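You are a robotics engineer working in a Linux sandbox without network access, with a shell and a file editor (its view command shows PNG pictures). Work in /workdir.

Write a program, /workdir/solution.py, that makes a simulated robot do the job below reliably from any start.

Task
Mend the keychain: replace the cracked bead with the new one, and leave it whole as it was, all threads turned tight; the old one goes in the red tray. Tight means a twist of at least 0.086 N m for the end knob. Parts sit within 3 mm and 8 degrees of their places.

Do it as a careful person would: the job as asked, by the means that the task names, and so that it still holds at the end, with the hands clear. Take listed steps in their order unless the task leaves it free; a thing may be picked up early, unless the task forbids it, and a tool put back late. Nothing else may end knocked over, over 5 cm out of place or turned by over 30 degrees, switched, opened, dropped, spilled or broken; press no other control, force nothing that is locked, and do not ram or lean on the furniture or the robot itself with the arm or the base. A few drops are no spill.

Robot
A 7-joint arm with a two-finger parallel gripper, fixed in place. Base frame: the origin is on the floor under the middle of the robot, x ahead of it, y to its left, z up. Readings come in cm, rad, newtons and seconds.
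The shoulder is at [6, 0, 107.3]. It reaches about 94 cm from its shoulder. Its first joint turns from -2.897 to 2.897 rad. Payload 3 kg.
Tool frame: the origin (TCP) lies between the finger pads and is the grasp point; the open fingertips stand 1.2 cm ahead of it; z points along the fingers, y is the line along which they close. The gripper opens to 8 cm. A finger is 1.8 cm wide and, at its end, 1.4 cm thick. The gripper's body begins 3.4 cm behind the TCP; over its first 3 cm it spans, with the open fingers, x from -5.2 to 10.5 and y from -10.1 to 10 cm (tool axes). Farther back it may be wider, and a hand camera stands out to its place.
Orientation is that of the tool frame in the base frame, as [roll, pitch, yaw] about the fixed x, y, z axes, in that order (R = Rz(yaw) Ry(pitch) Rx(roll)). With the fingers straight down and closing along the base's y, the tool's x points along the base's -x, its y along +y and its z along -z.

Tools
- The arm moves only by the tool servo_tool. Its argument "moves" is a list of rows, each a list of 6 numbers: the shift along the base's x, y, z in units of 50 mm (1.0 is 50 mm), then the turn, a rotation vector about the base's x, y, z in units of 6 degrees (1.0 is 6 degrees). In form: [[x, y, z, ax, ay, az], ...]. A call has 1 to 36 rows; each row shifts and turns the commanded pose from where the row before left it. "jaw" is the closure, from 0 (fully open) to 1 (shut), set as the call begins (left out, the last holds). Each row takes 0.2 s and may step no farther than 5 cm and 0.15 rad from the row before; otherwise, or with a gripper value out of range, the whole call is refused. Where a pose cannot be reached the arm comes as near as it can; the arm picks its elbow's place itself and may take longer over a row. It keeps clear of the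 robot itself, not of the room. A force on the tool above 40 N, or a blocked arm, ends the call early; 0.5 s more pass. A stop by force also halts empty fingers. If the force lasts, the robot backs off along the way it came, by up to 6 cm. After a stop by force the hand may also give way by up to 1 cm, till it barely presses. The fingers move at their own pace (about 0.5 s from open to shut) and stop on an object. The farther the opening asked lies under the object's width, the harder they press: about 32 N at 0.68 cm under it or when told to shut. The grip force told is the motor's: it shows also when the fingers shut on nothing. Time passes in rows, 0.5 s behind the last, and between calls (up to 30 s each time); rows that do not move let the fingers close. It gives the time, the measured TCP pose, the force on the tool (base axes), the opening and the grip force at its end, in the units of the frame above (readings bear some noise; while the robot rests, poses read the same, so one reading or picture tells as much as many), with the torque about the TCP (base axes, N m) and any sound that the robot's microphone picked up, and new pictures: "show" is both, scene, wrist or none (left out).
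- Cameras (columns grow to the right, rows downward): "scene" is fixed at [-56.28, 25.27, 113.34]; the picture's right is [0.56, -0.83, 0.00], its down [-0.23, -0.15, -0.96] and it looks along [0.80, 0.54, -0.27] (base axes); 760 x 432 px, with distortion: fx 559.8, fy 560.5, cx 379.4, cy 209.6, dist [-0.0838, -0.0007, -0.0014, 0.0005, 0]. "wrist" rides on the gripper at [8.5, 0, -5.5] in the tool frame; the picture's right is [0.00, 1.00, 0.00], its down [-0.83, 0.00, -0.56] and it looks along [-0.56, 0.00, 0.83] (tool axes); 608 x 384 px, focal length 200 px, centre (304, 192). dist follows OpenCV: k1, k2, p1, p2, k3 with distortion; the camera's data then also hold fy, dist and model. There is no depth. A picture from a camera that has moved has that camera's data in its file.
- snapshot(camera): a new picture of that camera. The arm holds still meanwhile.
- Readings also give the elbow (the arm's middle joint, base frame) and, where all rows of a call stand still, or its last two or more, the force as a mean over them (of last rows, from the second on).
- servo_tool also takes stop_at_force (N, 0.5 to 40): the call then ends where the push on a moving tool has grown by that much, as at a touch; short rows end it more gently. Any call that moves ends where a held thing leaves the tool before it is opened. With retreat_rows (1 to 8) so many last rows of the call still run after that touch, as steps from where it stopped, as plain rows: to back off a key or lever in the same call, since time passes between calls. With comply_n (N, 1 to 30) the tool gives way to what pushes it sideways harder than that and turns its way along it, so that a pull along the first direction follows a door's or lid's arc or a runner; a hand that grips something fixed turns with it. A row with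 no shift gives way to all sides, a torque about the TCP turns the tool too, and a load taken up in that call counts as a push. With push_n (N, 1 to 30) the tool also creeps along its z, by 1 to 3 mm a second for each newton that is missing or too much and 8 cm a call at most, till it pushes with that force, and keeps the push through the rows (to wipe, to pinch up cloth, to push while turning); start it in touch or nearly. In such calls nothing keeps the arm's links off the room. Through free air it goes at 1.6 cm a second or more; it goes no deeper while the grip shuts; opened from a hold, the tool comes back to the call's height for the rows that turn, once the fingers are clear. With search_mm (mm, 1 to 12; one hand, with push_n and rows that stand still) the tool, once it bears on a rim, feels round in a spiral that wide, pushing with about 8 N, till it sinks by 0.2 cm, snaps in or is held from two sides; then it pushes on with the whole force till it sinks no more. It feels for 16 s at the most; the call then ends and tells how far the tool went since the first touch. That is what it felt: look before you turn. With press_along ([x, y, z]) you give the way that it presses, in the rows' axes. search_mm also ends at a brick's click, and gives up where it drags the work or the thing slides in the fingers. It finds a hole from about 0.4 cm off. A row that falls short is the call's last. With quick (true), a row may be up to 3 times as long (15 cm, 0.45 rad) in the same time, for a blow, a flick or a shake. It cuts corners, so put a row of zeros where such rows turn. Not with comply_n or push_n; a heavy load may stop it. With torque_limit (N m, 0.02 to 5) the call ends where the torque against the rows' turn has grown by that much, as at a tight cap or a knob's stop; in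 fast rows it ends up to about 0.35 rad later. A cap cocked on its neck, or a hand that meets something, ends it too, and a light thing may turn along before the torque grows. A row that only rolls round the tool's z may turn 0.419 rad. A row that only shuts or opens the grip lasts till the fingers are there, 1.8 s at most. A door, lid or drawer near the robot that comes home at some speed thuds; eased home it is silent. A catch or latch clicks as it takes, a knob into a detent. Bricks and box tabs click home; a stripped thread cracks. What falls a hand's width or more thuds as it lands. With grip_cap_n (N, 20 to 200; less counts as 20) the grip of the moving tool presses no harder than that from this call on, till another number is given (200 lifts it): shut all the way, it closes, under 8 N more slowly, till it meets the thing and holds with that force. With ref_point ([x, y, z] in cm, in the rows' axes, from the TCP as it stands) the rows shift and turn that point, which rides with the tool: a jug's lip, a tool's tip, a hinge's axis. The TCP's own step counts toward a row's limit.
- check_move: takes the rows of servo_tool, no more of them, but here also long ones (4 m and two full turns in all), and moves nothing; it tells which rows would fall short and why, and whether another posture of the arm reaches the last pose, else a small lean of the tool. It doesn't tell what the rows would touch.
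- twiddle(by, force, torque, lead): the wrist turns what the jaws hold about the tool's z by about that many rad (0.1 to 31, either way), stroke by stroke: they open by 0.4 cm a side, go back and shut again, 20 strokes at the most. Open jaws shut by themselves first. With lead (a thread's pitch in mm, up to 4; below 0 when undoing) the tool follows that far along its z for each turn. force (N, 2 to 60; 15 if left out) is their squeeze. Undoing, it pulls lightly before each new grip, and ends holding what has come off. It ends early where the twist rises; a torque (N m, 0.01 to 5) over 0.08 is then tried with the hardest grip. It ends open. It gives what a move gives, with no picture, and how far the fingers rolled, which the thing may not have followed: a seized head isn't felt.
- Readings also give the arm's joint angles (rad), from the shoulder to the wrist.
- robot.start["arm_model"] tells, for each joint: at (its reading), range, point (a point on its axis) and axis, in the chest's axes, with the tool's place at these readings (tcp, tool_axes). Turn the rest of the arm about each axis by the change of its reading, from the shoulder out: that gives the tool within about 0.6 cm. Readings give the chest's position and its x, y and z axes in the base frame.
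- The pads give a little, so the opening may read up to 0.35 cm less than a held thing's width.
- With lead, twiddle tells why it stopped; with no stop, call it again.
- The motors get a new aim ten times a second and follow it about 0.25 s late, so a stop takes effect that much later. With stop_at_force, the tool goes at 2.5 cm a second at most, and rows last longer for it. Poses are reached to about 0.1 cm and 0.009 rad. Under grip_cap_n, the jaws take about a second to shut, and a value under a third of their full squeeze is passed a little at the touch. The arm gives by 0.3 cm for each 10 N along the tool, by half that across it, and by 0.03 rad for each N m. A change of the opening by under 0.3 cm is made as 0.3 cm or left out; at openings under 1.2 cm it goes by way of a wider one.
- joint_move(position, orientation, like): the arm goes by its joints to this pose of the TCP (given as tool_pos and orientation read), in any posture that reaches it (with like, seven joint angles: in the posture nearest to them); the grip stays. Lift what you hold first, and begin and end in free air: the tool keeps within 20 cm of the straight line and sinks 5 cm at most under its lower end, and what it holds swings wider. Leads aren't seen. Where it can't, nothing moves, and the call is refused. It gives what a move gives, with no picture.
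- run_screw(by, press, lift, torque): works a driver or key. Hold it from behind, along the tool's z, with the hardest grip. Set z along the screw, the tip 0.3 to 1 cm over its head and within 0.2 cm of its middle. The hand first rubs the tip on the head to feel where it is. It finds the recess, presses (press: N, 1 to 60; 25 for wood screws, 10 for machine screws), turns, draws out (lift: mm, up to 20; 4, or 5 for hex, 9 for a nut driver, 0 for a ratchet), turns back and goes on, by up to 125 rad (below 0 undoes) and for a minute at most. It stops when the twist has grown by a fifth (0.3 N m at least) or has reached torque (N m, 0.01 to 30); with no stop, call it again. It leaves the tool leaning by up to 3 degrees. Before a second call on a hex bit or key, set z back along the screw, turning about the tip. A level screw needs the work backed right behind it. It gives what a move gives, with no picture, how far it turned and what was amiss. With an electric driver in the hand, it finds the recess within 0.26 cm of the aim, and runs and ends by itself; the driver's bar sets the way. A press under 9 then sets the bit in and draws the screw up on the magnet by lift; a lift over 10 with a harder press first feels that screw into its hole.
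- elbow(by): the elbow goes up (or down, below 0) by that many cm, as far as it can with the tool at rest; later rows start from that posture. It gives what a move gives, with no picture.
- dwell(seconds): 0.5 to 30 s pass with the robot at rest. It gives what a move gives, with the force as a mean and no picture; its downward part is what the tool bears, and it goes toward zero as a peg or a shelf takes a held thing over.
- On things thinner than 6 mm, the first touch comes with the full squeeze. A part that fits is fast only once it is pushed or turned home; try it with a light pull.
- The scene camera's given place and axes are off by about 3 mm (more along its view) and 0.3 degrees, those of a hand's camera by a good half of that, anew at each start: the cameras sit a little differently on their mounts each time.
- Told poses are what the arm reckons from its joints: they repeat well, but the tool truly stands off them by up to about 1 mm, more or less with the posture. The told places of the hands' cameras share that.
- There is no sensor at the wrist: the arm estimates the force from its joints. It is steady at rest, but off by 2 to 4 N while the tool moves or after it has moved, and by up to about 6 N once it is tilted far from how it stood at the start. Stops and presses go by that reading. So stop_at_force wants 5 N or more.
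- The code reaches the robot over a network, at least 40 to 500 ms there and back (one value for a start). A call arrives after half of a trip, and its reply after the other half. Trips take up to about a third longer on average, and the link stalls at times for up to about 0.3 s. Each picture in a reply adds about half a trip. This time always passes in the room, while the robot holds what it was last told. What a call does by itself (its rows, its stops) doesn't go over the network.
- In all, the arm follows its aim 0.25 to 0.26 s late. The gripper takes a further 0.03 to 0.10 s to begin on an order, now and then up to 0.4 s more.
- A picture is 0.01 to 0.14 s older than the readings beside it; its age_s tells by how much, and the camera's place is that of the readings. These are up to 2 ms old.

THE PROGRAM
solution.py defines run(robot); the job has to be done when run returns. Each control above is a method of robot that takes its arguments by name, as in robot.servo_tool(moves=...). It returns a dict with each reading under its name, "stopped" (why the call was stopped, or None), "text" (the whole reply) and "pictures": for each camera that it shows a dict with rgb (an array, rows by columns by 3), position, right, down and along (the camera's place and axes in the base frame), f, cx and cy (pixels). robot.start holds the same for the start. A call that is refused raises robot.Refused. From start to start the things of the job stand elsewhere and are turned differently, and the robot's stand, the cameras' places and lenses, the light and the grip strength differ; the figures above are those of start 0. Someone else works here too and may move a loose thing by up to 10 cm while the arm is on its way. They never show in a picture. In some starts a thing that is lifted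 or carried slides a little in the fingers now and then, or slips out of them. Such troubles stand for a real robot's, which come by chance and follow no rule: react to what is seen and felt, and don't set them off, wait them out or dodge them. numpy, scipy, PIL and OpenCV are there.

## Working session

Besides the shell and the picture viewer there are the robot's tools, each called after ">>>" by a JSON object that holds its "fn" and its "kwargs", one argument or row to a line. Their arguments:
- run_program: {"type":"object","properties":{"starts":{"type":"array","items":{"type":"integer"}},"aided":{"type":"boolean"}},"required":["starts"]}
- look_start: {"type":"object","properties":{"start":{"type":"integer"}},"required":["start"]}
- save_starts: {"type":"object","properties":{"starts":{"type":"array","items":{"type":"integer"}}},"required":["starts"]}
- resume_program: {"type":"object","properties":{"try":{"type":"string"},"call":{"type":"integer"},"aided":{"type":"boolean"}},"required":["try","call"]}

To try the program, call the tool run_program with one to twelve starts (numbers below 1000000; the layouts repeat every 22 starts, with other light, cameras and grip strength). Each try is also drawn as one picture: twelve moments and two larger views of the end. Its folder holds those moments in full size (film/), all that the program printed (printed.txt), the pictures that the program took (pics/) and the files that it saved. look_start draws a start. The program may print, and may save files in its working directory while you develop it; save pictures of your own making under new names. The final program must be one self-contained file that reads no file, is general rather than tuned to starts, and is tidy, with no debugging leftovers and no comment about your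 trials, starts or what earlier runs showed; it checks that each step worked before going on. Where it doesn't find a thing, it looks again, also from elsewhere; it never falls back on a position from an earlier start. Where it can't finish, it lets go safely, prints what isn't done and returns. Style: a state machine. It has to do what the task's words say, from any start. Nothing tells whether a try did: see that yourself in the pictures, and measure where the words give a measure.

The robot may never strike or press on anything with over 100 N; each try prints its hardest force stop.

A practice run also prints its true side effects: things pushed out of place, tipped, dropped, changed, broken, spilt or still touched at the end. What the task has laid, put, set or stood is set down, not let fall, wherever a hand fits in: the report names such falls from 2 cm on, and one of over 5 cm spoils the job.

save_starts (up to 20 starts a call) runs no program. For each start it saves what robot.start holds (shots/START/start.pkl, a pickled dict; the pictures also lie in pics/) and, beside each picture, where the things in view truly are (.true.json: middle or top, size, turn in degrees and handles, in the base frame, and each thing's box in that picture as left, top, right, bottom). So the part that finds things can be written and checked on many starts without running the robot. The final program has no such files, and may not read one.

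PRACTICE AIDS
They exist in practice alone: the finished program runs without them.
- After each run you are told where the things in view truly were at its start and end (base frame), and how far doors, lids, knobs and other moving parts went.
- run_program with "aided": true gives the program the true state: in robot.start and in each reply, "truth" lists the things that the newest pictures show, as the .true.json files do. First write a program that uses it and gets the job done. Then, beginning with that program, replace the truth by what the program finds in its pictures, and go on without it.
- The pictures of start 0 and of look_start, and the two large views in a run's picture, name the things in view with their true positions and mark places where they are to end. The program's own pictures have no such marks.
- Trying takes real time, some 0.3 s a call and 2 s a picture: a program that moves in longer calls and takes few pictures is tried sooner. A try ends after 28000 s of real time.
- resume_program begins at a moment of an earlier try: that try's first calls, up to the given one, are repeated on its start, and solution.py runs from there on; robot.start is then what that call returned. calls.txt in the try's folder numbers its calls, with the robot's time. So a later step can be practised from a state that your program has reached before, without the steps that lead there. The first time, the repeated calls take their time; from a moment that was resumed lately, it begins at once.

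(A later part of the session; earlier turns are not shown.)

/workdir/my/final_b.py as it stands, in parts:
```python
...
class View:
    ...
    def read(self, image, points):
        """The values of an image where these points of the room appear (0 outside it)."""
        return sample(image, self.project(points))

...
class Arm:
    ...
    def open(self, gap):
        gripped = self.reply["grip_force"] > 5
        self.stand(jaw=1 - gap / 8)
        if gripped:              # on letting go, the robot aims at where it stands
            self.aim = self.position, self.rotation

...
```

View /workdir/runs/056_start207/film.png

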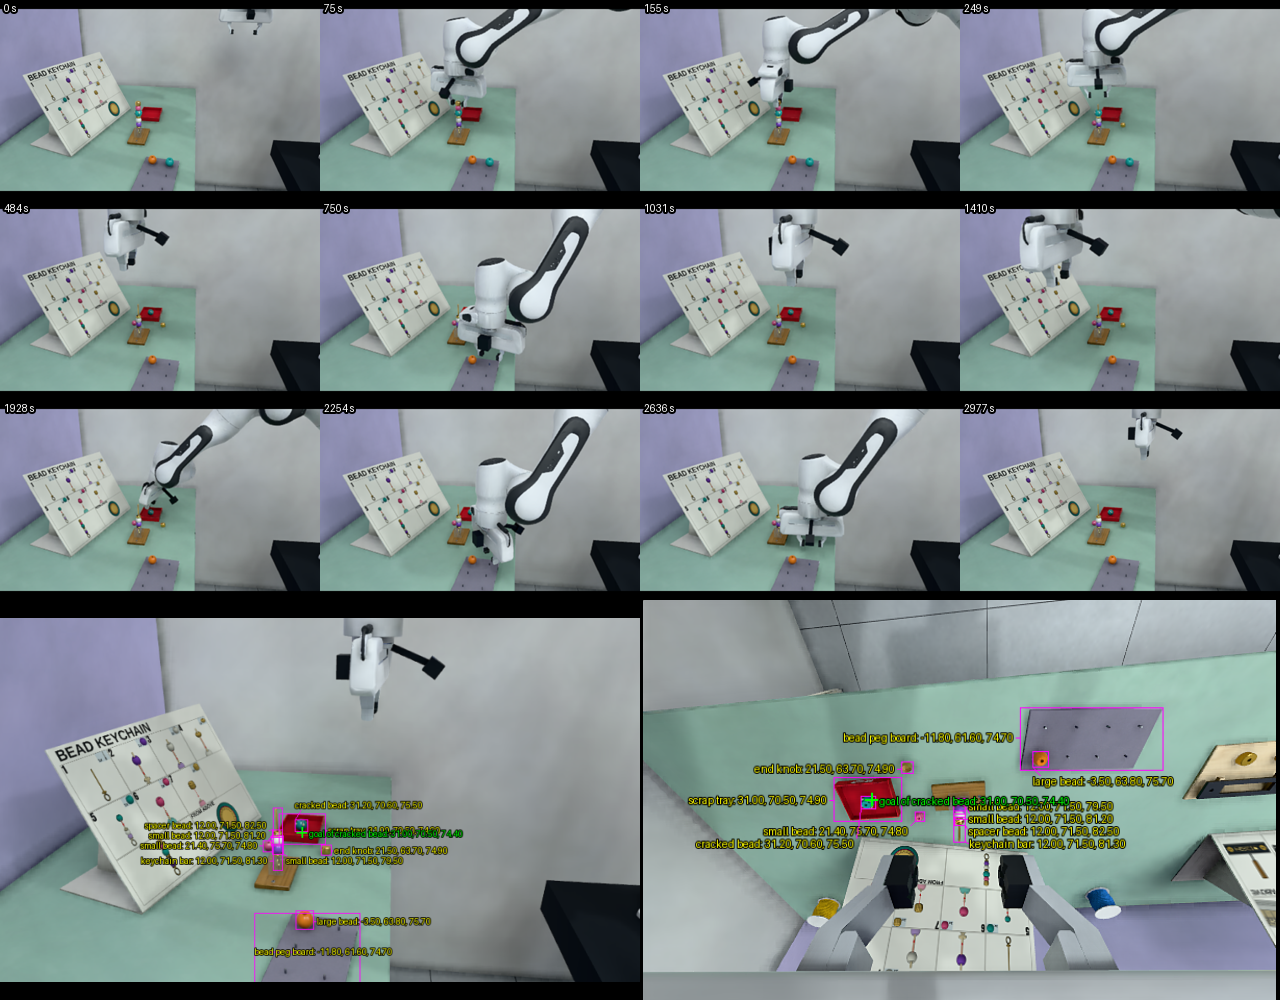

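```bash
cd /workdir && cmp solution.py my/final_b.py && echo same && wc -l solution.py && python3 -c "import ast;ast.parse(open('solution.py').read())" && grep -n "open(\|imwrite\|truth\|pickle" solution.py | head; cat solution.py | sed -n 1,420p
```

```text
same
1578 solution.py
736:    def open(self, gap):
996:        self.arm.open(4.5)
1035:        self.arm.open(2 * part.radius + FINGER_ROOM)
1108:        arm.open(0)
1124:        arm.open(gap)
1182:        self.arm.open(2 * part.radius + FINGER_ROOM)
1321:                self.arm.open(4)
1334:        arm.open(8)
1383:        arm.open(2 * knob.radius + FINGER_ROOM)
1396:            arm.open(2 * knob.radius + FINGER_ROOM)
"""Replace the cracked bead of a keychain that stands upright in its holder.

The knob is unscrewed, the knob and the pink bead are put aside, the cracked bead goes into the red
tray, and the new bead, the pink bead and the knob go back on. Everything is found with the wrist
camera. Lengths are in cm and angles in rad, in the base frame unless said otherwise.
"""
from collections import Counter
from contextlib import suppress
from dataclasses import dataclass, replace
from enum import Enum
from itertools import islice, product
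from typing import NamedTuple

import cv2
import numpy as np
from scipy import ndimage
from scipy.optimize import least_squares
from scipy.spatial.transform import Rotation

UP = np.array([0.0, 0.0, 1.0])

# The robot. Points of the hand are in the tool frame.
SHOULDER = np.array([6.0, 0.0, 107.3])
WRIST_BACK, WRIST_ASIDE, WRIST_REACH = 20.7, 8.8, 70.6
LEFTMOST_HIGH, LEFTMOST_LOW = 1.9, 2.2       # azimuths beyond which the elbow nears the mast
MAST_AZIMUTH, MAST_RANGE = 1.7, 56.0         # a wrist past the one and within the other is by it
TURN_RANGE = (-1.8, 3.2)                     # heading of the hand less the azimuth of the arm
PITCH_RANGE = (-0.48, 0.76)                  # beyond these the hand meets the surface it works on
CAMERA_MOUNT = np.array([8.5, 0.0, -5.5])
OPEN_PADS = np.array([[-0.166, -4.592, 0.327], [-0.166, 4.592, 0.327]])

# Colours as (lowest hue, highest hue, least saturation, most saturation).
COLOURS = {
    "pink": (312, 348, 0.35, 1.0),
    "teal": (165, 195, 0.45, 1.0),
    "gold": (30, 75, 0.38, 1.0),
    "brass": (39, 75, 0.38, 1.0),            # the part of gold that wood does not share
    "rod": (15, 75, 0.3, 1.0),               # gold that mirrors the beads
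    "purple": (252, 290, 0.35, 1.0),
    "red": (349, 368, 0.65, 1.0),
    "wood": (24, 39, 0.45, 0.85),
    "board": (235, 300, 0.06, 0.3),
    "chip": (0, 60, 0.08, 0.4),
}


class Trouble(Exception):
    """A step did not work; the state machine looks again and repeats it."""


def unit(v):
    return v / np.linalg.norm(v, axis=-1, keepdims=True)


def level_distance(a, b):
    return np.linalg.norm((a - b)[..., :2], axis=-1)


def at_height(point, z):
    return np.array([point[0], point[1], z])


def direction(angle):
    return np.array([np.cos(angle), np.sin(angle), 0.0])


def azimuth(point):
    """The direction of a point from the shoulder; the cut lies behind the robot's right side."""
    return (np.arctan2(point[1] - SHOULDER[1], point[0] - SHOULDER[0]) + 2) % (2 * np.pi) - 2


def cross_axes(axis):
    u = unit(np.cross(axis, [1.0, 0.0, 0.0] if abs(axis[0]) < 0.8 else [0.0, 1.0, 0.0]))
    return np.array([u, np.cross(axis, u)])


def ring(axis, count):
    t = np.linspace(0, 2 * np.pi, count, endpoint=False)
    return np.c_[np.cos(t), np.sin(t)] @ cross_axes(axis)


# ---------------------------------------------------------------------------------------------
# The parts
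# ---------------------------------------------------------------------------------------------

@dataclass(eq=False)
class Part:
    """A convex solid of revolution, with the pose in which it was last seen."""
    name: str
    colour: str
    profile: np.ndarray          # (radius, height) of its rings
    seat: float                  # height of its middle over the table when it is on the bar
    centre: np.ndarray = None
    axis: np.ndarray = None

    @property
    def radius(self):
        return self.profile[:, 0].max()

    @property
    def half_height(self):
        return self.profile[:, 1].max()

    @property
    def telling_colour(self):
        return "brass" if self.colour == "gold" else self.colour

    @property
    def reversible(self):
        return self.profile[-1, 0] > 0

    @property
    def rests(self):
        """The tilts at which it can lie."""
        return np.radians([0, 45, 58, 74, 90] + ([] if self.reversible else [106, 122, 135, 180]))

    def surface(self, centre, axis):
        rings = self.profile[:, None, :1] * ring(axis, 32) + self.profile[:, None, 1:] * axis
        return centre + rings.reshape(-1, 3)

    def extent(self, cosine):
        """How far it reaches from its middle in directions with this cosine to its axis."""
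        cosine = np.clip(cosine, -1, 1)[..., None]
        return (self.profile[:, 0] * np.sqrt(1 - cosine ** 2) + self.profile[:, 1] * cosine).max(-1)


def barrel(radius, half_height):
    z = np.linspace(-1, 1, 9)
    return np.c_[radius * np.sqrt(1 - 0.62 * z * z), half_height * z]


SMALL_BEAD = barrel(1.015, 0.85)
LARGE_BEAD = barrel(1.274, 1.1)
KNOB = np.array([[0.65, -0.9], [0.96, -0.6], [0.96, 0.25], [0.72, 0.76], [0.0, 0.9]])
ROD_END = np.array([[0.2, -0.5], [0.2, -0.12], [0.12, 0.0]])
ROD_TOP = 13.5


# ---------------------------------------------------------------------------------------------
# Pictures
# ---------------------------------------------------------------------------------------------

class View:
    """A white-balanced wrist picture with the place of its camera."""

    def __init__(self, picture, tool, rotation, mount, gains):
        self.rgb = (picture["rgb"] * gains / 255).astype(np.float32)
        self.hsv = cv2.cvtColor(self.rgb, cv2.COLOR_RGB2HSV)
        self.axes = np.array([picture["right"], picture["down"], picture["along"]])
        self.tool, self.rotation = tool, rotation
        self.eye = tool + rotation @ mount
        self.focal = picture["f"]
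        self.middle = np.array([picture["cx"], picture["cy"]]) - 0.5
        self.masks = {}

    def project(self, points):
        local = (points - self.eye) @ self.axes.T
        return self.middle + self.focal * local[..., :2] / np.maximum(local[..., 2:], 1e-3)

    def rays(self, pixels):
        flat = (pixels - self.middle) / self.focal
        return unit(flat @ self.axes[:2] + self.axes[2])

    def select(self, low, high, least, most):
        hue, saturation, value = np.moveaxis(self.hsv, -1, 0)
        inside = ((hue - low) % 360 < high - low) & (saturation > least) & (saturation <= most)
        return (inside & (value > 0.1)).astype(np.float32)

    def mask(self, colour):
        if colour not in self.masks:
            self.masks[colour] = self.select(*COLOURS[colour])
        return self.masks[colour]

    def read(self, image, points):
        """The values of an image where these points of the room appear (0 outside it)."""
        return sample(image, self.project(points))

    def blobs(self, colour):
        """The middles, in pixels, of the patches of a colour."""
        mask = cv2.morphologyEx(self.mask(colour), cv2.MORPH_CLOSE, np.ones((3, 3)))
        _, _, stats, middles = cv2.connectedComponentsWithStats(mask.astype(np.uint8))
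        return middles[1:][stats[1:, 4] >= 5]


def sample(image, pixels):
    grid = np.clip(pixels, -9, 9999).astype(np.float32).reshape(len(pixels), -1, 2)
    values = cv2.remap(image, grid, None, cv2.INTER_LINEAR)
    return values.reshape(pixels.shape[:-1] + image.shape[2:])


def body_grey(rgb):
    """The colour of the gripper's grey body, which fills the foot of every wrist picture."""
    return np.median(rgb[-10:-2, 150:-150].reshape(-1, 3), axis=0)


def camera_mount(view):
    """Where the camera truly sits on the hand, from the two black pads of the open fingers."""
    value, rays = view.hsv[..., 2], []
    for pad in OPEN_PADS:
        left, top = (view.project(view.tool + view.rotation @ pad) - 43).astype(int)
        window = value[top:top + 86, left:left + 86]
        dark = np.percentile(window, 8)
        mask = (window < dark + 0.28 * (body_grey(view.rgb).max() - dark)).astype(np.uint8)
        mask = cv2.morphologyEx(mask, cv2.MORPH_OPEN, np.ones((5, 5)))
        count, _, stats, middles = cv2.connectedComponentsWithStats(mask)
        if count < 2 or not 1000 < stats[1:, 4].max() < 2000:
            return None
        rays.append(view.rays(middles[1 + stats[1:, 4].argmax()] + (left, top)) @ view.rotation)
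    across = np.array([np.eye(3) - np.outer(ray, ray) for ray in rays])
    return np.linalg.solve(across.sum(0), np.einsum("ijk,ik->j", across, OPEN_PADS))


OUTLINE_POINTS = 48
FINEST = 16                      # pixels per cm; closer views are no better, as edges mirror things


def outline(view, points):
    """Evenly spread pixels on the outline of a convex body, and their outward normals."""
    hull = cv2.convexHull(view.project(points).astype(np.float32))[:, 0].astype(float)
    sides = np.roll(hull, -1, axis=0) - hull
    run = np.r_[0, np.cumsum(np.linalg.norm(sides, axis=1))]
    along = (np.arange(OUTLINE_POINTS) + 0.5) / OUTLINE_POINTS * run[-1]
    side = np.searchsorted(run, along) - 1
    tangents = unit(sides[side])
    return hull[side] + tangents * (along - run[side])[:, None], tangents[:, ::-1] * (1, -1)


def tangent_planes(view, part, centre, axis, reach):
    """Planes through the camera that touch the part, from its edges within reach pixels of a pose.

    Each row holds a plane's outward normal, its offset and the pixels per cm at the part.
    """
    pixels, normals = outline(view, part.surface(centre, axis))
    scale = view.focal / np.linalg.norm(centre - view.eye)

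    def across(image, steps):
        return sample(image, pixels[:, None] + steps[:, None] * normals[:, None])

    steps = np.arange(-reach, reach + 0.1, 0.5) * max(1, scale / FINEST)
    fall = sum(weight * (across(view.mask(part.colour), steps - d)
                         - across(view.mask(part.colour), steps + d))
               for d, weight in ((0.25, 0.3), (1, 1), (2, 1)))
    best = np.argmax(fall - 0.03 * np.abs(steps), axis=1)
    found = fall[np.arange(len(best)), best] > 1.5
    pixels = pixels + steps[best, None] * normals
    for _ in range(2):           # to a fraction of a pixel: where the two colours mix evenly
        chroma = across(view.rgb, np.linspace(-2.5, 2.5, 11))
        chroma -= chroma.mean(-1, keepdims=True)
        chroma -= chroma[:, -2:].mean(1, keepdims=True)
        inner = chroma[:, :2].mean(1)
        contrast = (inner ** 2).sum(1) + 1e-9
        share = np.clip(np.einsum("ijk,ik->ij", chroma, inner) / contrast[:, None], 0, 1)
        pixels = pixels + (share.sum(1) / 2 - 2.75)[:, None] * normals
    found &= contrast > 0.06 ** 2
    offsets = ((view.middle - pixels) * normals).sum(1)
    planes = unit(np.c_[normals * view.focal, offsets] @ view.axes)
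    return np.c_[planes, planes @ view.eye, np.full(len(planes), min(scale, FINEST))][found]


def misfit(planes, part, centre, axis):
    """By how many pixels each edge lies outside the part in this pose."""
    normals = planes[:, :3]
    return (planes[:, 3] - normals @ centre - part.extent(normals @ axis)) * planes[:, 4]


class Sighting(NamedTuple):
    centre: np.ndarray
    axis: np.ndarray
    score: float                 # share of the outline that the pictures bear out


def best_of(sightings):
    return max(sightings, key=lambda sighting: sighting.score)


def fit_part(views, part, centre, axis=UP, spread=(1, 1, 1), frame=np.eye(3), reach=6):
    """Fit a part's outline in the views. Its middle is known to spread along the frame's axes."""
    known = centre
    for reach in (reach, (reach + 2) / 2, 2):
        planes = np.vstack([tangent_planes(v, part, centre, axis, reach) for v in views])

        def residuals(c):
            errors = misfit(planes, part, c, axis)
            softened = np.sign(errors) * np.sqrt(np.log1p((4 * errors / reach) ** 2)) * reach / 4
            return np.r_[softened, (c - known) @ frame / spread]

        centre = least_squares(residuals, centre, x_scale=0.1).x
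    hits = np.sum(np.abs(misfit(planes, part, centre, axis)) < 1.4)
    return Sighting(centre, axis, hits / (OUTLINE_POINTS * len(views)))


def likeliest(views, part, places):
    """The place at which the views agree best on a patch of the part's colour and size."""
    votes = 1.0
    for view in views:
        size = view.focal * part.radius / np.linalg.norm(places.mean(0) - view.eye)
        blurred = cv2.GaussianBlur(view.mask(part.telling_colour), (0, 0), 0.5 * size)
        votes = votes * (0.05 + view.read(blurred, places))
    return places[np.argmax(votes)]


def roundness(view, part, places):
    """How well the part's colour fills its outline at each place, less how far it spills over."""
    sights = unit(places - view.eye)
    sides = unit(np.cross(sights, view.axes[1]))
    circles = part.radius * ring(UP, 12)[:, :2] @ np.stack([sides, np.cross(sights, sides)], axis=1)
    mask = view.mask(part.telling_colour)
    core, rim, around = (view.read(mask, places[:, None] + share * circles).mean(1)
                         for share in (0.35, 0.7, 1.6))
    return (core + rim) / 2 - around


def grid(middle, spans, step):
    steps = [np.arange(-span, span + step / 2, step) for span in spans]
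    return middle + np.stack(np.meshgrid(*steps), -1).reshape(-1, 3)


def hole_evidence(views, part, centre, ends):
    """For each direction: above 0 if an end face there would show a hole, below 0 if none."""
    faces = centre + part.half_height * ends
    rings = np.array([ring(end, 12) for end in ends])
    total, weight = 0.0, 0.1
    for view in views:
        facing = np.maximum((unit(view.eye - faces) * ends).sum(1) - 0.25, 0) ** 2
        hole = view.read(view.hsv[..., 2], faces[:, None] + 0.12 * rings).mean(1)
        rim = np.percentile(view.read(view.hsv[..., 2], faces[:, None] + 0.47 * rings), 30, axis=1)
        total = total + facing * (np.clip(1 - hole / np.maximum(rim, 0.05), -0.1, 0.6) - 0.2)
        weight = weight + facing
    return total / weight


def fit_loose_part(views, part, centre):
    """Find a part that may lie any way up, from its outlines and its hole."""
    rests = [(tilt, turn) for tilt in part.rests
             for turn in np.linspace(0, 2 * np.pi, 1 + int(72 * np.sin(tilt)), endpoint=False)]
    axes = np.array([np.sin(tilt) * direction(turn) + np.cos(tilt) * UP for tilt, turn in rests])
    seen = fit_part(views, part, centre)
    for _ in range(2):
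        planes = np.vstack([tangent_planes(v, part, seen.centre, seen.axis, 3) for v in views])
        if len(planes) < 20:
            break
        slopes = planes[:, :3] * planes[:, 4:]
        costs = []
        for axis in axes:
            errors = misfit(planes, part, seen.centre, axis)
            weighted = slopes / (1 + errors[:, None] ** 2)
            errors -= slopes @ np.linalg.solve(weighted.T @ slopes + np.eye(3), weighted.T @ errors)
            costs.append(np.log1p((errors / 0.5) ** 2).mean())
        below, above = (hole_evidence(views, part, seen.centre, end * axes) for end in (-1, 1))
        holes = below + (above if part.reversible else -above)
        seen = fit_part(views, part, seen.centre, axes[np.argmin(costs - 0.4 * holes)], reach=3)
    return seen


def damaged_shares(views, part, centre, axis):
    """For each view, the share of a bead's side that shows thin dark cracks or pale chips."""
    sides = np.array([ring(axis, 120)] * 13)
    heights = np.linspace(-0.75, 0.75, 13)[:, None, None] * part.half_height
    points = centre + sides * np.interp(heights, *part.profile.T[::-1]) + heights * axis
    shares = []
    for view in views:
        size = 1 + 2 * round(0.14 * view.focal / np.linalg.norm(centre - view.eye))
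        filled = cv2.morphologyEx(view.hsv[..., 2], cv2.MORPH_CLOSE, np.ones((size, size)))
        damage = np.maximum(view.hsv[..., 2] < 0.8 * filled, view.mask("chip"))
        facing = (unit(view.eye - points) * unit(points - centre)).sum(-1) > 0.6
        shares.append(view.read(damage, points)[facing].sum() / max(facing.sum(), 1))
    return shares


def find_rod(views, rod, pivot, tips, lowest):
    """Of these places for the tip of a rod, the one that has its colour in line with the pivot."""
    shares = (np.linspace(lowest, tips[0, 2] - 0.15, 8) - pivot[2]) / (tips[0, 2] - pivot[2])
    lines = pivot + shares[:, None] * (tips - pivot)[:, None]
    votes = np.prod([view.read(cv2.GaussianBlur(view.mask(rod.colour), (0, 0), 2), lines).mean(1)
                     for view in views], axis=0)
    return fit_part(views, rod, tips[np.argmax(votes)], spread=(0.1, 0.1, 0.02), reach=3)


def find_keychain(views, pink, others):
    """The foot of the bar: under a pink patch that has the other parts' colours in line with it."""
    best, foot = 0.3, None
    for view in views:
        for pixel in view.blobs(pink.colour):
            feet = view.eye + np.outer(np.arange(10, 90, 0.2), view.rays(pixel)) - pink.seat * UP
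            votes = [np.mean([v.read(v.mask(part.colour), feet + part.seat * UP + shift)
                              for shift in grid(0, (0.3, 0.3, 0), 0.6) for v in views], axis=0)
                     for part in (pink, *others)]
            score = np.prod(votes, axis=0) ** (1 / len(votes))
            if score.max() > best:
                best, foot = score.max(), feet[score.argmax()]
    return foot


# ---------------------------------------------------------------------------------------------
# Poses of the hand, and the room that it needs
# ---------------------------------------------------------------------------------------------

class Pose(NamedTuple):
    """The hand looks down, its camera faces along the heading, and a pitch lifts the camera."""
    position: np.ndarray
    heading: float
    pitch: float = 0.0

    @property
    def rotation(self):
        c, s = np.cos(self.pitch), np.sin(self.pitch)
        ahead = direction(self.heading)
        return np.array([s * UP - c * ahead, (-ahead[1], ahead[0], 0), -c * UP - s * ahead]).T

    def at(self, position):
        return self._replace(position=position)

    def raised(self, by):
        return self.at(self.position + by * UP)

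    def toward(self, other, share):
        return Pose(*(a + share * (b - a) for a, b in zip(self, other)))

    def wrist(self):
        """The middle and the axes of the joint that bends the hand against the forearm."""
```

>>> {"fn": "run_program", "kwargs": {
  "starts": [213,214,215,216,217,218,219,220,221,222,223]
}}

```text
start 213: the program ran to its end; ended at 811 s after 351 calls; force stops 0; side effects: none; picture: runs/057_start213/film.png
truly, at the start (base frame, cm): small bead middle [2.0, 71.5, 79.5], turned 0.0 degrees; small bead middle [2.0, 71.5, 81.2], turned 0.0 degrees; spacer bead middle [2.0, 71.5, 82.5], turned 0.0 degrees; new bead middle [-15.5, 64.9, 75.7], turned -3.0 degrees; small bead middle [2.0, 71.5, 86.0], turned 0.0 degrees; end knob middle [2.0, 71.5, 87.8], turned 0.0 degrees; cracked bead middle [2.0, 71.5, 84.1], turned 0.0 degrees; red tray top [21.0, 70.5, 74.4], turned 0.0 degrees
truly, at the end (base frame, cm): small bead middle [1.9, 71.5, 79.5], turned -3.0 degrees; small bead middle [1.9, 71.5, 81.2], turned -3.0 degrees; spacer bead middle [1.9, 71.5, 82.5], turned -4.0 degrees; new bead middle [1.9, 71.5, 84.1], turned -16.0 degrees; small bead middle [2.0, 71.5, 86.0], turned 4.0 degrees; end knob middle [2.0, 71.5, 87.8], turned 38.0 degrees; cracked bead middle [20.9, 70.6, 75.5], turned 7.0 degrees; red tray top [21.0, 70.5, 74.4], turned 0.0 degrees; keychain bar middle [2.0, 71.5, 81.3], turned -3.0 degrees; large bead middle [-15.2, 70.3, 75.7], turned -3.0 degrees; scrap tray middle [21.0, 70.5, 74.9], turned 0.0 degrees; bead peg board middle [-23.5, 68.0, 74.7], turned -3.0 degrees; leaflet middle [-8.0, 90.8, 87.3], turned 7.0 degrees
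The keychain is mended.

start 214: the program ran to its end; ended at 819 s after 331 calls; force stops 0; side effects: none; picture: runs/057_start214/film.png
truly, at the start (base frame, cm): small bead middle [12.0, 66.5, 79.5], turned 0.0 degrees; small bead middle [12.0, 66.5, 81.2], turned 0.0 degrees; spacer bead middle [12.0, 66.5, 82.5], turned 0.0 degrees; new bead middle [3.4, 52.7, 75.7], turned 7.0 degrees; small bead middle [12.0, 66.5, 86.0], turned 0.0 degrees; end knob middle [12.0, 66.5, 87.8], turned 0.0 degrees; cracked bead middle [12.0, 66.5, 84.1], turned 0.0 degrees; red tray top [31.0, 65.5, 74.4], turned 0.0 degrees; keychain bar middle [12.0, 66.5, 81.3], turned 0.0 degrees; large bead middle [2.7, 58.1, 75.7], turned 7.0 degrees; scrap tray middle [31.0, 65.5, 74.9], turned 0.0 degrees; bead peg board middle [-5.0, 54.4, 74.7], turned 7.0 degrees
truly, at the end (base frame, cm): small bead middle [12.1, 66.5, 79.5], turned -3.0 degrees; small bead middle [12.1, 66.5, 81.2], turned -3.0 degrees; spacer bead middle [12.1, 66.5, 82.5], turned -3.0 degrees; new bead middle [12.0, 66.5, 84.1], turned -4.0 degrees; small bead middle [12.1, 66.6, 86.0], turned -12.0 degrees; end knob middle [12.1, 66.5, 87.8], turned -34.0 degrees; cracked bead middle [31.2, 65.5, 75.5], turned 6.0 degrees; red tray top [31.0, 65.5, 74.4], turned 0.0 degrees; keychain bar middle [12.1, 66.5, 81.3], turned -4.0 degrees; large bead middle [2.7, 58.1, 75.7], turned 7.0 degrees; bead peg board middle [-5.0, 54.4, 74.7], turned 7.0 degrees; scrap tray middle [31.0, 65.5, 74.9], turned 0.0 degrees; leaflet middle [1.9, 87.0, 87.3], turned 6.0 degrees
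The keychain is mended.

start 215: the program ran to its end; ended at 810 s after 349 calls; force stops 0; side effects: none; picture: runs/057_start215/film.png
truly, at the start (base frame, cm): small bead middle [17.0, 76.5, 79.5], turned 0.0 degrees; small bead middle [17.0, 76.5, 81.2], turned 0.0 degrees; spacer bead middle [17.0, 76.5, 82.5], turned 0.0 degrees; new bead middle [7.3, 64.6, 75.7], turned -3.0 degrees; small bead middle [17.0, 76.5, 86.0], turned 0.0 degrees; end knob middle [17.0, 76.5, 87.8], turned 0.0 degrees; cracked bead middle [17.0, 76.5, 84.1], turned 0.0 degrees; red tray top [36.0, 75.5, 74.4], turned 0.0 degrees
truly, at the end (base frame, cm): small bead middle [17.0, 76.5, 79.5], turned -3.0 degrees; small bead middle [17.0, 76.5, 81.2], turned -4.0 degrees; spacer bead middle [17.0, 76.5, 82.5], turned -4.0 degrees; new bead middle [17.0, 76.5, 84.1], turned -10.0 degrees; small bead middle [17.0, 76.5, 86.0], turned 5.0 degrees; end knob middle [17.0, 76.5, 87.8], turned -137.0 degrees; cracked bead middle [36.1, 75.6, 75.5], turned 42.0 degrees; red tray top [36.0, 75.5, 74.4], turned 0.0 degrees; keychain bar middle [17.0, 76.5, 81.3], turned -4.0 degrees; large bead middle [7.6, 70.0, 75.7], turned -3.0 degrees; bead peg board middle [-0.6, 67.8, 74.7], turned -3.0 degrees; scrap tray middle [36.0, 75.5, 74.9], turned 0.0 degrees; leaflet middle [7.8, 98.7, 87.3], turned 19.0 degrees
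The keychain is mended.

start 216: the program ran to its end; ended at 952 s after 460 calls; force stops 0; side effects: none; picture: runs/057_start216/film.png
truly, at the start (base frame, cm): small bead middle [41.4, 45.6, 79.5], turned -45.0 degrees; small bead middle [41.4, 45.6, 81.2], turned -45.0 degrees; spacer bead middle [41.4, 45.6, 82.5], turned -45.0 degrees; new bead middle [25.7, 50.8, 75.7], turned -58.0 degrees; small bead middle [41.4, 45.6, 86.0], turned -45.0 degrees; end knob middle [41.4, 45.6, 87.8], turned -45.0 degrees; cracked bead middle [41.4, 45.6, 84.1], turned -45.0 degrees; red tray top [54.1, 31.5, 74.4], turned -45.0 degrees; bead peg board middle [23.7, 59.1, 74.7], turned -58.0 degrees; large bead middle [30.3, 53.7, 75.7], turned -58.0 degrees
truly, at the end (base frame, cm): small bead middle [41.4, 45.6, 79.5], turned -46.0 degrees; small bead middle [41.4, 45.6, 81.2], turned -46.0 degrees; spacer bead middle [41.4, 45.6, 82.5], turned -46.0 degrees; new bead middle [41.4, 45.6, 84.1], turned 98.0 degrees; small bead middle [41.4, 45.6, 86.0], turned -55.0 degrees; end knob middle [41.4, 45.6, 87.8], turned 5.0 degrees; cracked bead middle [54.3, 31.5, 75.5], turned -41.0 degrees; red tray top [54.1, 31.5, 74.4], turned -45.0 degrees; keychain bar middle [41.4, 45.6, 81.3], turned -49.0 degrees; large bead middle [30.3, 53.7, 75.7], turned -58.0 degrees; scrap tray middle [54.1, 31.5, 74.9], turned -45.0 degrees; bead peg board middle [23.7, 59.1, 74.7], turned -58.0 degrees; leaflet middle [55.6, 61.6, 87.3], turned -34.0 degrees
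Trying to thread the new bead: stopped in row 10: the held thing left the tool; the commanded pose is now the measured one
Trying to start the end knob on its thread: stopped in row 5: the held thing left the tool; the commanded pose is now the measured one
Trying to start the end knob on its thread: stopped in row 19: the held thing left the tool; the commanded pose is now the measured one
The keychain is mended.

start 217: the program ran to its end; ended at 870 s after 397 calls; force stops 0; side effects: none; picture: runs/057_start217/film.png
truly, at the start (base frame, cm): small bead middle [2.0, 66.5, 79.5], turned 0.0 degrees; small bead middle [2.0, 66.5, 81.2], turned 0.0 degrees; spacer bead middle [2.0, 66.5, 82.5], turned 0.0 degrees; new bead middle [-10.0, 59.7, 75.7], turned -20.0 degrees; small bead middle [2.0, 66.5, 86.0], turned 0.0 degrees; end knob middle [2.0, 66.5, 87.8], turned 0.0 degrees; cracked bead middle [2.0, 66.5, 84.1], turned 0.0 degrees; red tray top [21.0, 65.5, 74.4], turned 0.0 degrees; keychain bar middle [2.0, 66.5, 81.3], turned 0.0 degrees; large bead middle [-8.2, 64.8, 75.7], turned -20.0 degrees; bead peg board middle [-16.7, 65.0, 74.7], turned -20.0 degrees
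truly, at the end (base frame, cm): small bead middle [2.0, 66.4, 79.5], turned -2.0 degrees; small bead middle [2.0, 66.4, 81.2], turned -3.0 degrees; spacer bead middle [2.0, 66.4, 82.5], turned -3.0 degrees; new bead middle [2.0, 66.4, 84.1], turned -32.0 degrees; small bead middle [2.0, 66.5, 86.0], turned -3.0 degrees; end knob middle [2.0, 66.5, 87.8], turned -57.0 degrees; cracked bead middle [20.9, 65.5, 75.5], turned 6.0 degrees; red tray top [21.0, 65.5, 74.4], turned 0.0 degrees; keychain bar middle [2.0, 66.5, 81.3], turned -4.0 degrees; large bead middle [-8.2, 64.8, 75.7], turned -20.0 degrees; scrap tray middle [21.0, 65.5, 74.9], turned 0.0 degrees; bead peg board middle [-16.7, 65.0, 74.7], turned -20.0 degrees
Trying to start the end knob on its thread: the end knob has moved
The keychain is mended.

start 218: the program ran to its end; ended at 1102 s after 504 calls; force stops 0; side effects: none; picture: runs/057_start218/film.png
truly, at the start (base frame, cm): small bead middle [2.0, 76.5, 79.5], turned 0.0 degrees; small bead middle [2.0, 76.5, 81.2], turned 0.0 degrees; spacer bead middle [2.0, 76.5, 82.5], turned 0.0 degrees; new bead middle [-15.6, 62.3, 75.7], turned -21.0 degrees; small bead middle [2.0, 76.5, 86.0], turned 0.0 degrees; end knob middle [2.0, 76.5, 87.8], turned 0.0 degrees; cracked bead middle [2.0, 76.5, 84.1], turned 0.0 degrees; red tray top [21.0, 75.5, 74.4], turned 0.0 degrees
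truly, at the end (base frame, cm): small bead middle [2.0, 76.5, 79.5], turned -4.0 degrees; small bead middle [2.0, 76.5, 81.2], turned -4.0 degrees; spacer bead middle [2.0, 76.5, 82.5], turned -4.0 degrees; new bead middle [2.1, 76.5, 84.1], turned -135.0 degrees; small bead middle [2.0, 76.5, 86.0], turned 4.0 degrees; end knob middle [2.0, 76.5, 87.8], turned -28.0 degrees; cracked bead middle [21.0, 75.5, 75.5], turned 7.0 degrees; red tray top [21.0, 75.5, 74.4], turned 0.0 degrees; keychain bar middle [2.0, 76.5, 81.3], turned -4.0 degrees; large bead middle [-13.6, 67.4, 75.7], turned -21.0 degrees; scrap tray middle [21.0, 75.5, 74.9], turned 0.0 degrees; bead peg board middle [-22.1, 67.8, 74.7], turned -21.0 degrees; leaflet middle [2.8, 97.8, 87.3], turned 9.0 degrees
Trying to put the end knob aside: stopped in row 13: the held thing left the tool; the commanded pose is now the measured one
Trying to put the cracked bead in the red tray: stopped in row 5: the held thing left the tool; the commanded pose is now the measured one
Trying to thread the new bead: stopped in row 3: the arm was blocked (arm near the robot's body); the commanded pose is now the measured one
Trying to thread the new bead: stopped in row 10: the held thing left the tool; the commanded pose is now the measured one
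Trying to thread the new bead: stopped in row 5: the held thing left the tool; the commanded pose is now the measured one
The keychain is mended.

start 219: the program ran to its end; ended at 709 s after 351 calls; force stops 0; side effects: none; picture: runs/057_start219/film.png
truly, at the start (base frame, cm): small bead middle [12.0, 76.5, 79.5], turned 0.0 degrees; small bead middle [12.0, 76.5, 81.2], turned 0.0 degrees; spacer bead middle [12.0, 76.5, 82.5], turned 0.0 degrees; new bead middle [-2.3, 71.1, 75.7], turned 27.0 degrees; small bead middle [12.0, 76.5, 86.0], turned 0.0 degrees; end knob middle [12.0, 76.5, 87.8], turned 0.0 degrees; cracked bead middle [12.0, 76.5, 84.1], turned 0.0 degrees; red tray top [31.0, 75.5, 74.4], turned 0.0 degrees
truly, at the end (base frame, cm): small bead middle [12.0, 76.5, 79.5], turned -3.0 degrees; small bead middle [12.0, 76.5, 81.2], turned -4.0 degrees; spacer bead middle [12.0, 76.5, 82.5], turned -4.0 degrees; new bead middle [11.9, 76.5, 84.1], turned 16.0 degrees; small bead middle [11.9, 76.5, 86.0], turned 53.0 degrees; end knob middle [12.0, 76.5, 87.8], turned -29.0 degrees; cracked bead middle [31.0, 75.6, 75.5], turned 25.0 degrees; red tray top [31.0, 75.5, 74.4], turned 0.0 degrees; keychain bar middle [12.0, 76.5, 81.3], turned -4.0 degrees; large bead middle [-4.7, 75.9, 75.7], turned 27.0 degrees; bead peg board middle [-10.7, 69.9, 74.7], turned 27.0 degrees; scrap tray middle [31.0, 75.5, 74.9], turned 0.0 degrees
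The keychain is mended.

start 220: the program ran to its end; ended at 840 s after 355 calls; force stops 0; side effects: none; picture: runs/057_start220/film.png
truly, at the start (base frame, cm): small bead middle [2.0, 71.5, 79.5], turned 0.0 degrees; small bead middle [2.0, 71.5, 81.2], turned 0.0 degrees; spacer bead middle [2.0, 71.5, 82.5], turned 0.0 degrees; new bead middle [-9.0, 63.6, 75.7], turned 23.0 degrees; small bead middle [2.0, 71.5, 86.0], turned 0.0 degrees; end knob middle [2.0, 71.5, 87.8], turned 0.0 degrees; cracked bead middle [2.0, 71.5, 84.1], turned 0.0 degrees; red tray top [21.0, 70.5, 74.4], turned 0.0 degrees; keychain bar middle [2.0, 71.5, 81.3], turned 0.0 degrees; scrap tray middle [21.0, 70.5, 74.9], turned 0.0 degrees; large bead middle [-11.1, 68.5, 75.7], turned 23.0 degrees
truly, at the end (base frame, cm): small bead middle [2.1, 71.5, 79.5], turned -3.0 degrees; small bead middle [2.1, 71.5, 81.2], turned -3.0 degrees; spacer bead middle [2.1, 71.5, 82.5], turned -3.0 degrees; new bead middle [2.1, 71.5, 84.1], turned 14.0 degrees; small bead middle [2.1, 71.5, 86.0], turned -14.0 degrees; end knob middle [2.1, 71.5, 87.8], turned -25.0 degrees; cracked bead middle [21.0, 70.7, 75.5], turned 6.0 degrees; red tray top [21.0, 70.5, 74.4], turned 0.0 degrees; keychain bar middle [2.1, 71.5, 81.3], turned -4.0 degrees; large bead middle [-11.1, 68.5, 75.7], turned 23.0 degrees; bead peg board middle [-17.5, 62.8, 74.7], turned 23.0 degrees; scrap tray middle [21.0, 70.5, 74.9], turned 0.0 degrees
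Trying to put the cracked bead in the red tray: stopped in row 8: the held thing left the tool; the commanded pose is now the measured one
The keychain is mended.

start 221: the program ran to its end; ended at 900 s after 388 calls; force stops 0; side effects: none; picture: runs/057_start221/film.png
truly, at the start (base frame, cm): small bead middle [2.0, 66.5, 79.5], turned 0.0 degrees; small bead middle [2.0, 66.5, 81.2], turned 0.0 degrees; spacer bead middle [2.0, 66.5, 82.5], turned 0.0 degrees; new bead middle [-11.9, 63.2, 75.7], turned 33.0 degrees; small bead middle [2.0, 66.5, 86.0], turned 0.0 degrees; end knob middle [2.0, 66.5, 87.8], turned 0.0 degrees; cracked bead middle [2.0, 66.5, 84.1], turned 0.0 degrees; red tray top [21.0, 65.5, 74.4], turned 0.0 degrees; bead peg board middle [-20.1, 61.1, 74.7], turned 33.0 degrees; large bead middle [-14.8, 67.8, 75.7], turned 33.0 degrees
truly, at the end (base frame, cm): small bead middle [2.1, 66.5, 79.5], turned -4.0 degrees; small bead middle [2.1, 66.5, 81.2], turned -4.0 degrees; spacer bead middle [2.1, 66.5, 82.5], turned -4.0 degrees; new bead middle [2.0, 66.6, 84.1], turned 22.0 degrees; small bead middle [2.1, 66.6, 86.0], turned -12.0 degrees; end knob middle [2.0, 66.5, 87.8], turned 121.0 degrees; cracked bead middle [21.1, 65.5, 75.5], turned 5.0 degrees; red tray top [21.0, 65.5, 74.4], turned 0.0 degrees; keychain bar middle [2.0, 66.5, 81.3], turned -4.0 degrees; large bead middle [-14.8, 67.8, 75.7], turned 33.0 degrees; scrap tray middle [21.0, 65.5, 74.9], turned 0.0 degrees; bead peg board middle [-20.1, 61.1, 74.7], turned 33.0 degrees
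Trying to start the end knob on its thread: stopped in row 10: the held thing left the tool; the commanded pose is now the measured one
The keychain is mended.

start 222: the program ran to its end; ended at 816 s after 350 calls; force stops 0; side effects: none; picture: runs/057_start222/film.png
truly, at the start (base frame, cm): small bead middle [2.0, 66.5, 79.5], turned 0.0 degrees; small bead middle [2.0, 66.5, 81.2], turned 0.0 degrees; spacer bead middle [2.0, 66.5, 82.5], turned 0.0 degrees; new bead middle [-8.7, 62.5, 75.7], turned 13.0 degrees; small bead middle [2.0, 66.5, 86.0], turned 0.0 degrees; end knob middle [2.0, 66.5, 87.8], turned 0.0 degrees; cracked bead middle [2.0, 66.5, 84.1], turned 0.0 degrees; red tray top [21.0, 65.5, 74.4], turned 0.0 degrees; keychain bar middle [2.0, 66.5, 81.3], turned 0.0 degrees; scrap tray middle [21.0, 65.5, 74.9], turned 0.0 degrees; large bead middle [-9.9, 67.7, 75.7], turned 13.0 degrees
truly, at the end (base frame, cm): small bead middle [2.0, 66.5, 79.5], turned -3.0 degrees; small bead middle [2.0, 66.5, 81.2], turned -4.0 degrees; spacer bead middle [2.0, 66.5, 82.5], turned -4.0 degrees; new bead middle [1.9, 66.5, 84.1], turned 4.0 degrees; small bead middle [2.0, 66.5, 86.0], turned 6.0 degrees; end knob middle [2.0, 66.5, 87.8], turned 23.0 degrees; cracked bead middle [21.0, 65.7, 75.5], turned 28.0 degrees; red tray top [21.0, 65.5, 74.4], turned 0.0 degrees; keychain bar middle [2.0, 66.5, 81.3], turned -4.0 degrees; large bead middle [-9.9, 67.7, 75.7], turned 13.0 degrees; scrap tray middle [21.0, 65.5, 74.9], turned 0.0 degrees; bead peg board middle [-17.2, 63.2, 74.7], turned 13.0 degrees; leaflet middle [6.0, 87.1, 87.3], turned -11.0 degrees
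The keychain is mended.

start 223: the program ran to its end; ended at 775 s after 333 calls; force stops 0; side effects: none; picture: runs/057_start223/film.png
truly, at the start (base frame, cm): small bead middle [12.0, 66.5, 79.5], turned 0.0 degrees; small bead middle [12.0, 66.5, 81.2], turned 0.0 degrees; spacer bead middle [12.0, 66.5, 82.5], turned 0.0 degrees; new bead middle [1.1, 63.6, 75.7], turned 16.0 degrees; small bead middle [12.0, 66.5, 86.0], turned 0.0 degrees; end knob middle [12.0, 66.5, 87.8], turned 0.0 degrees; cracked bead middle [12.0, 66.5, 84.1], turned 0.0 degrees; red tray top [31.0, 65.5, 74.4], turned 0.0 degrees; scrap tray middle [31.0, 65.5, 74.9], turned 0.0 degrees; keychain bar middle [12.0, 66.5, 81.3], turned 0.0 degrees
truly, at the end (base frame, cm): small bead middle [12.0, 66.4, 79.5], turned -12.0 degrees; small bead middle [12.0, 66.4, 81.2], turned -12.0 degrees; spacer bead middle [12.0, 66.4, 82.5], turned -12.0 degrees; new bead middle [12.0, 66.4, 84.1], turned -1.0 degrees; small bead middle [12.0, 66.4, 86.0], turned -24.0 degrees; end knob middle [12.0, 66.5, 87.8], turned -31.0 degrees; cracked bead middle [31.3, 65.5, 75.5], turned 5.0 degrees; red tray top [31.0, 65.5, 74.4], turned 0.0 degrees; keychain bar middle [12.0, 66.5, 81.3], turned -4.0 degrees; large bead middle [-0.4, 68.7, 75.7], turned 16.0 degrees; bead peg board middle [-7.5, 63.9, 74.7], turned 16.0 degrees; scrap tray middle [31.0, 65.5, 74.9], turned 0.0 degrees
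The keychain is mended.
```

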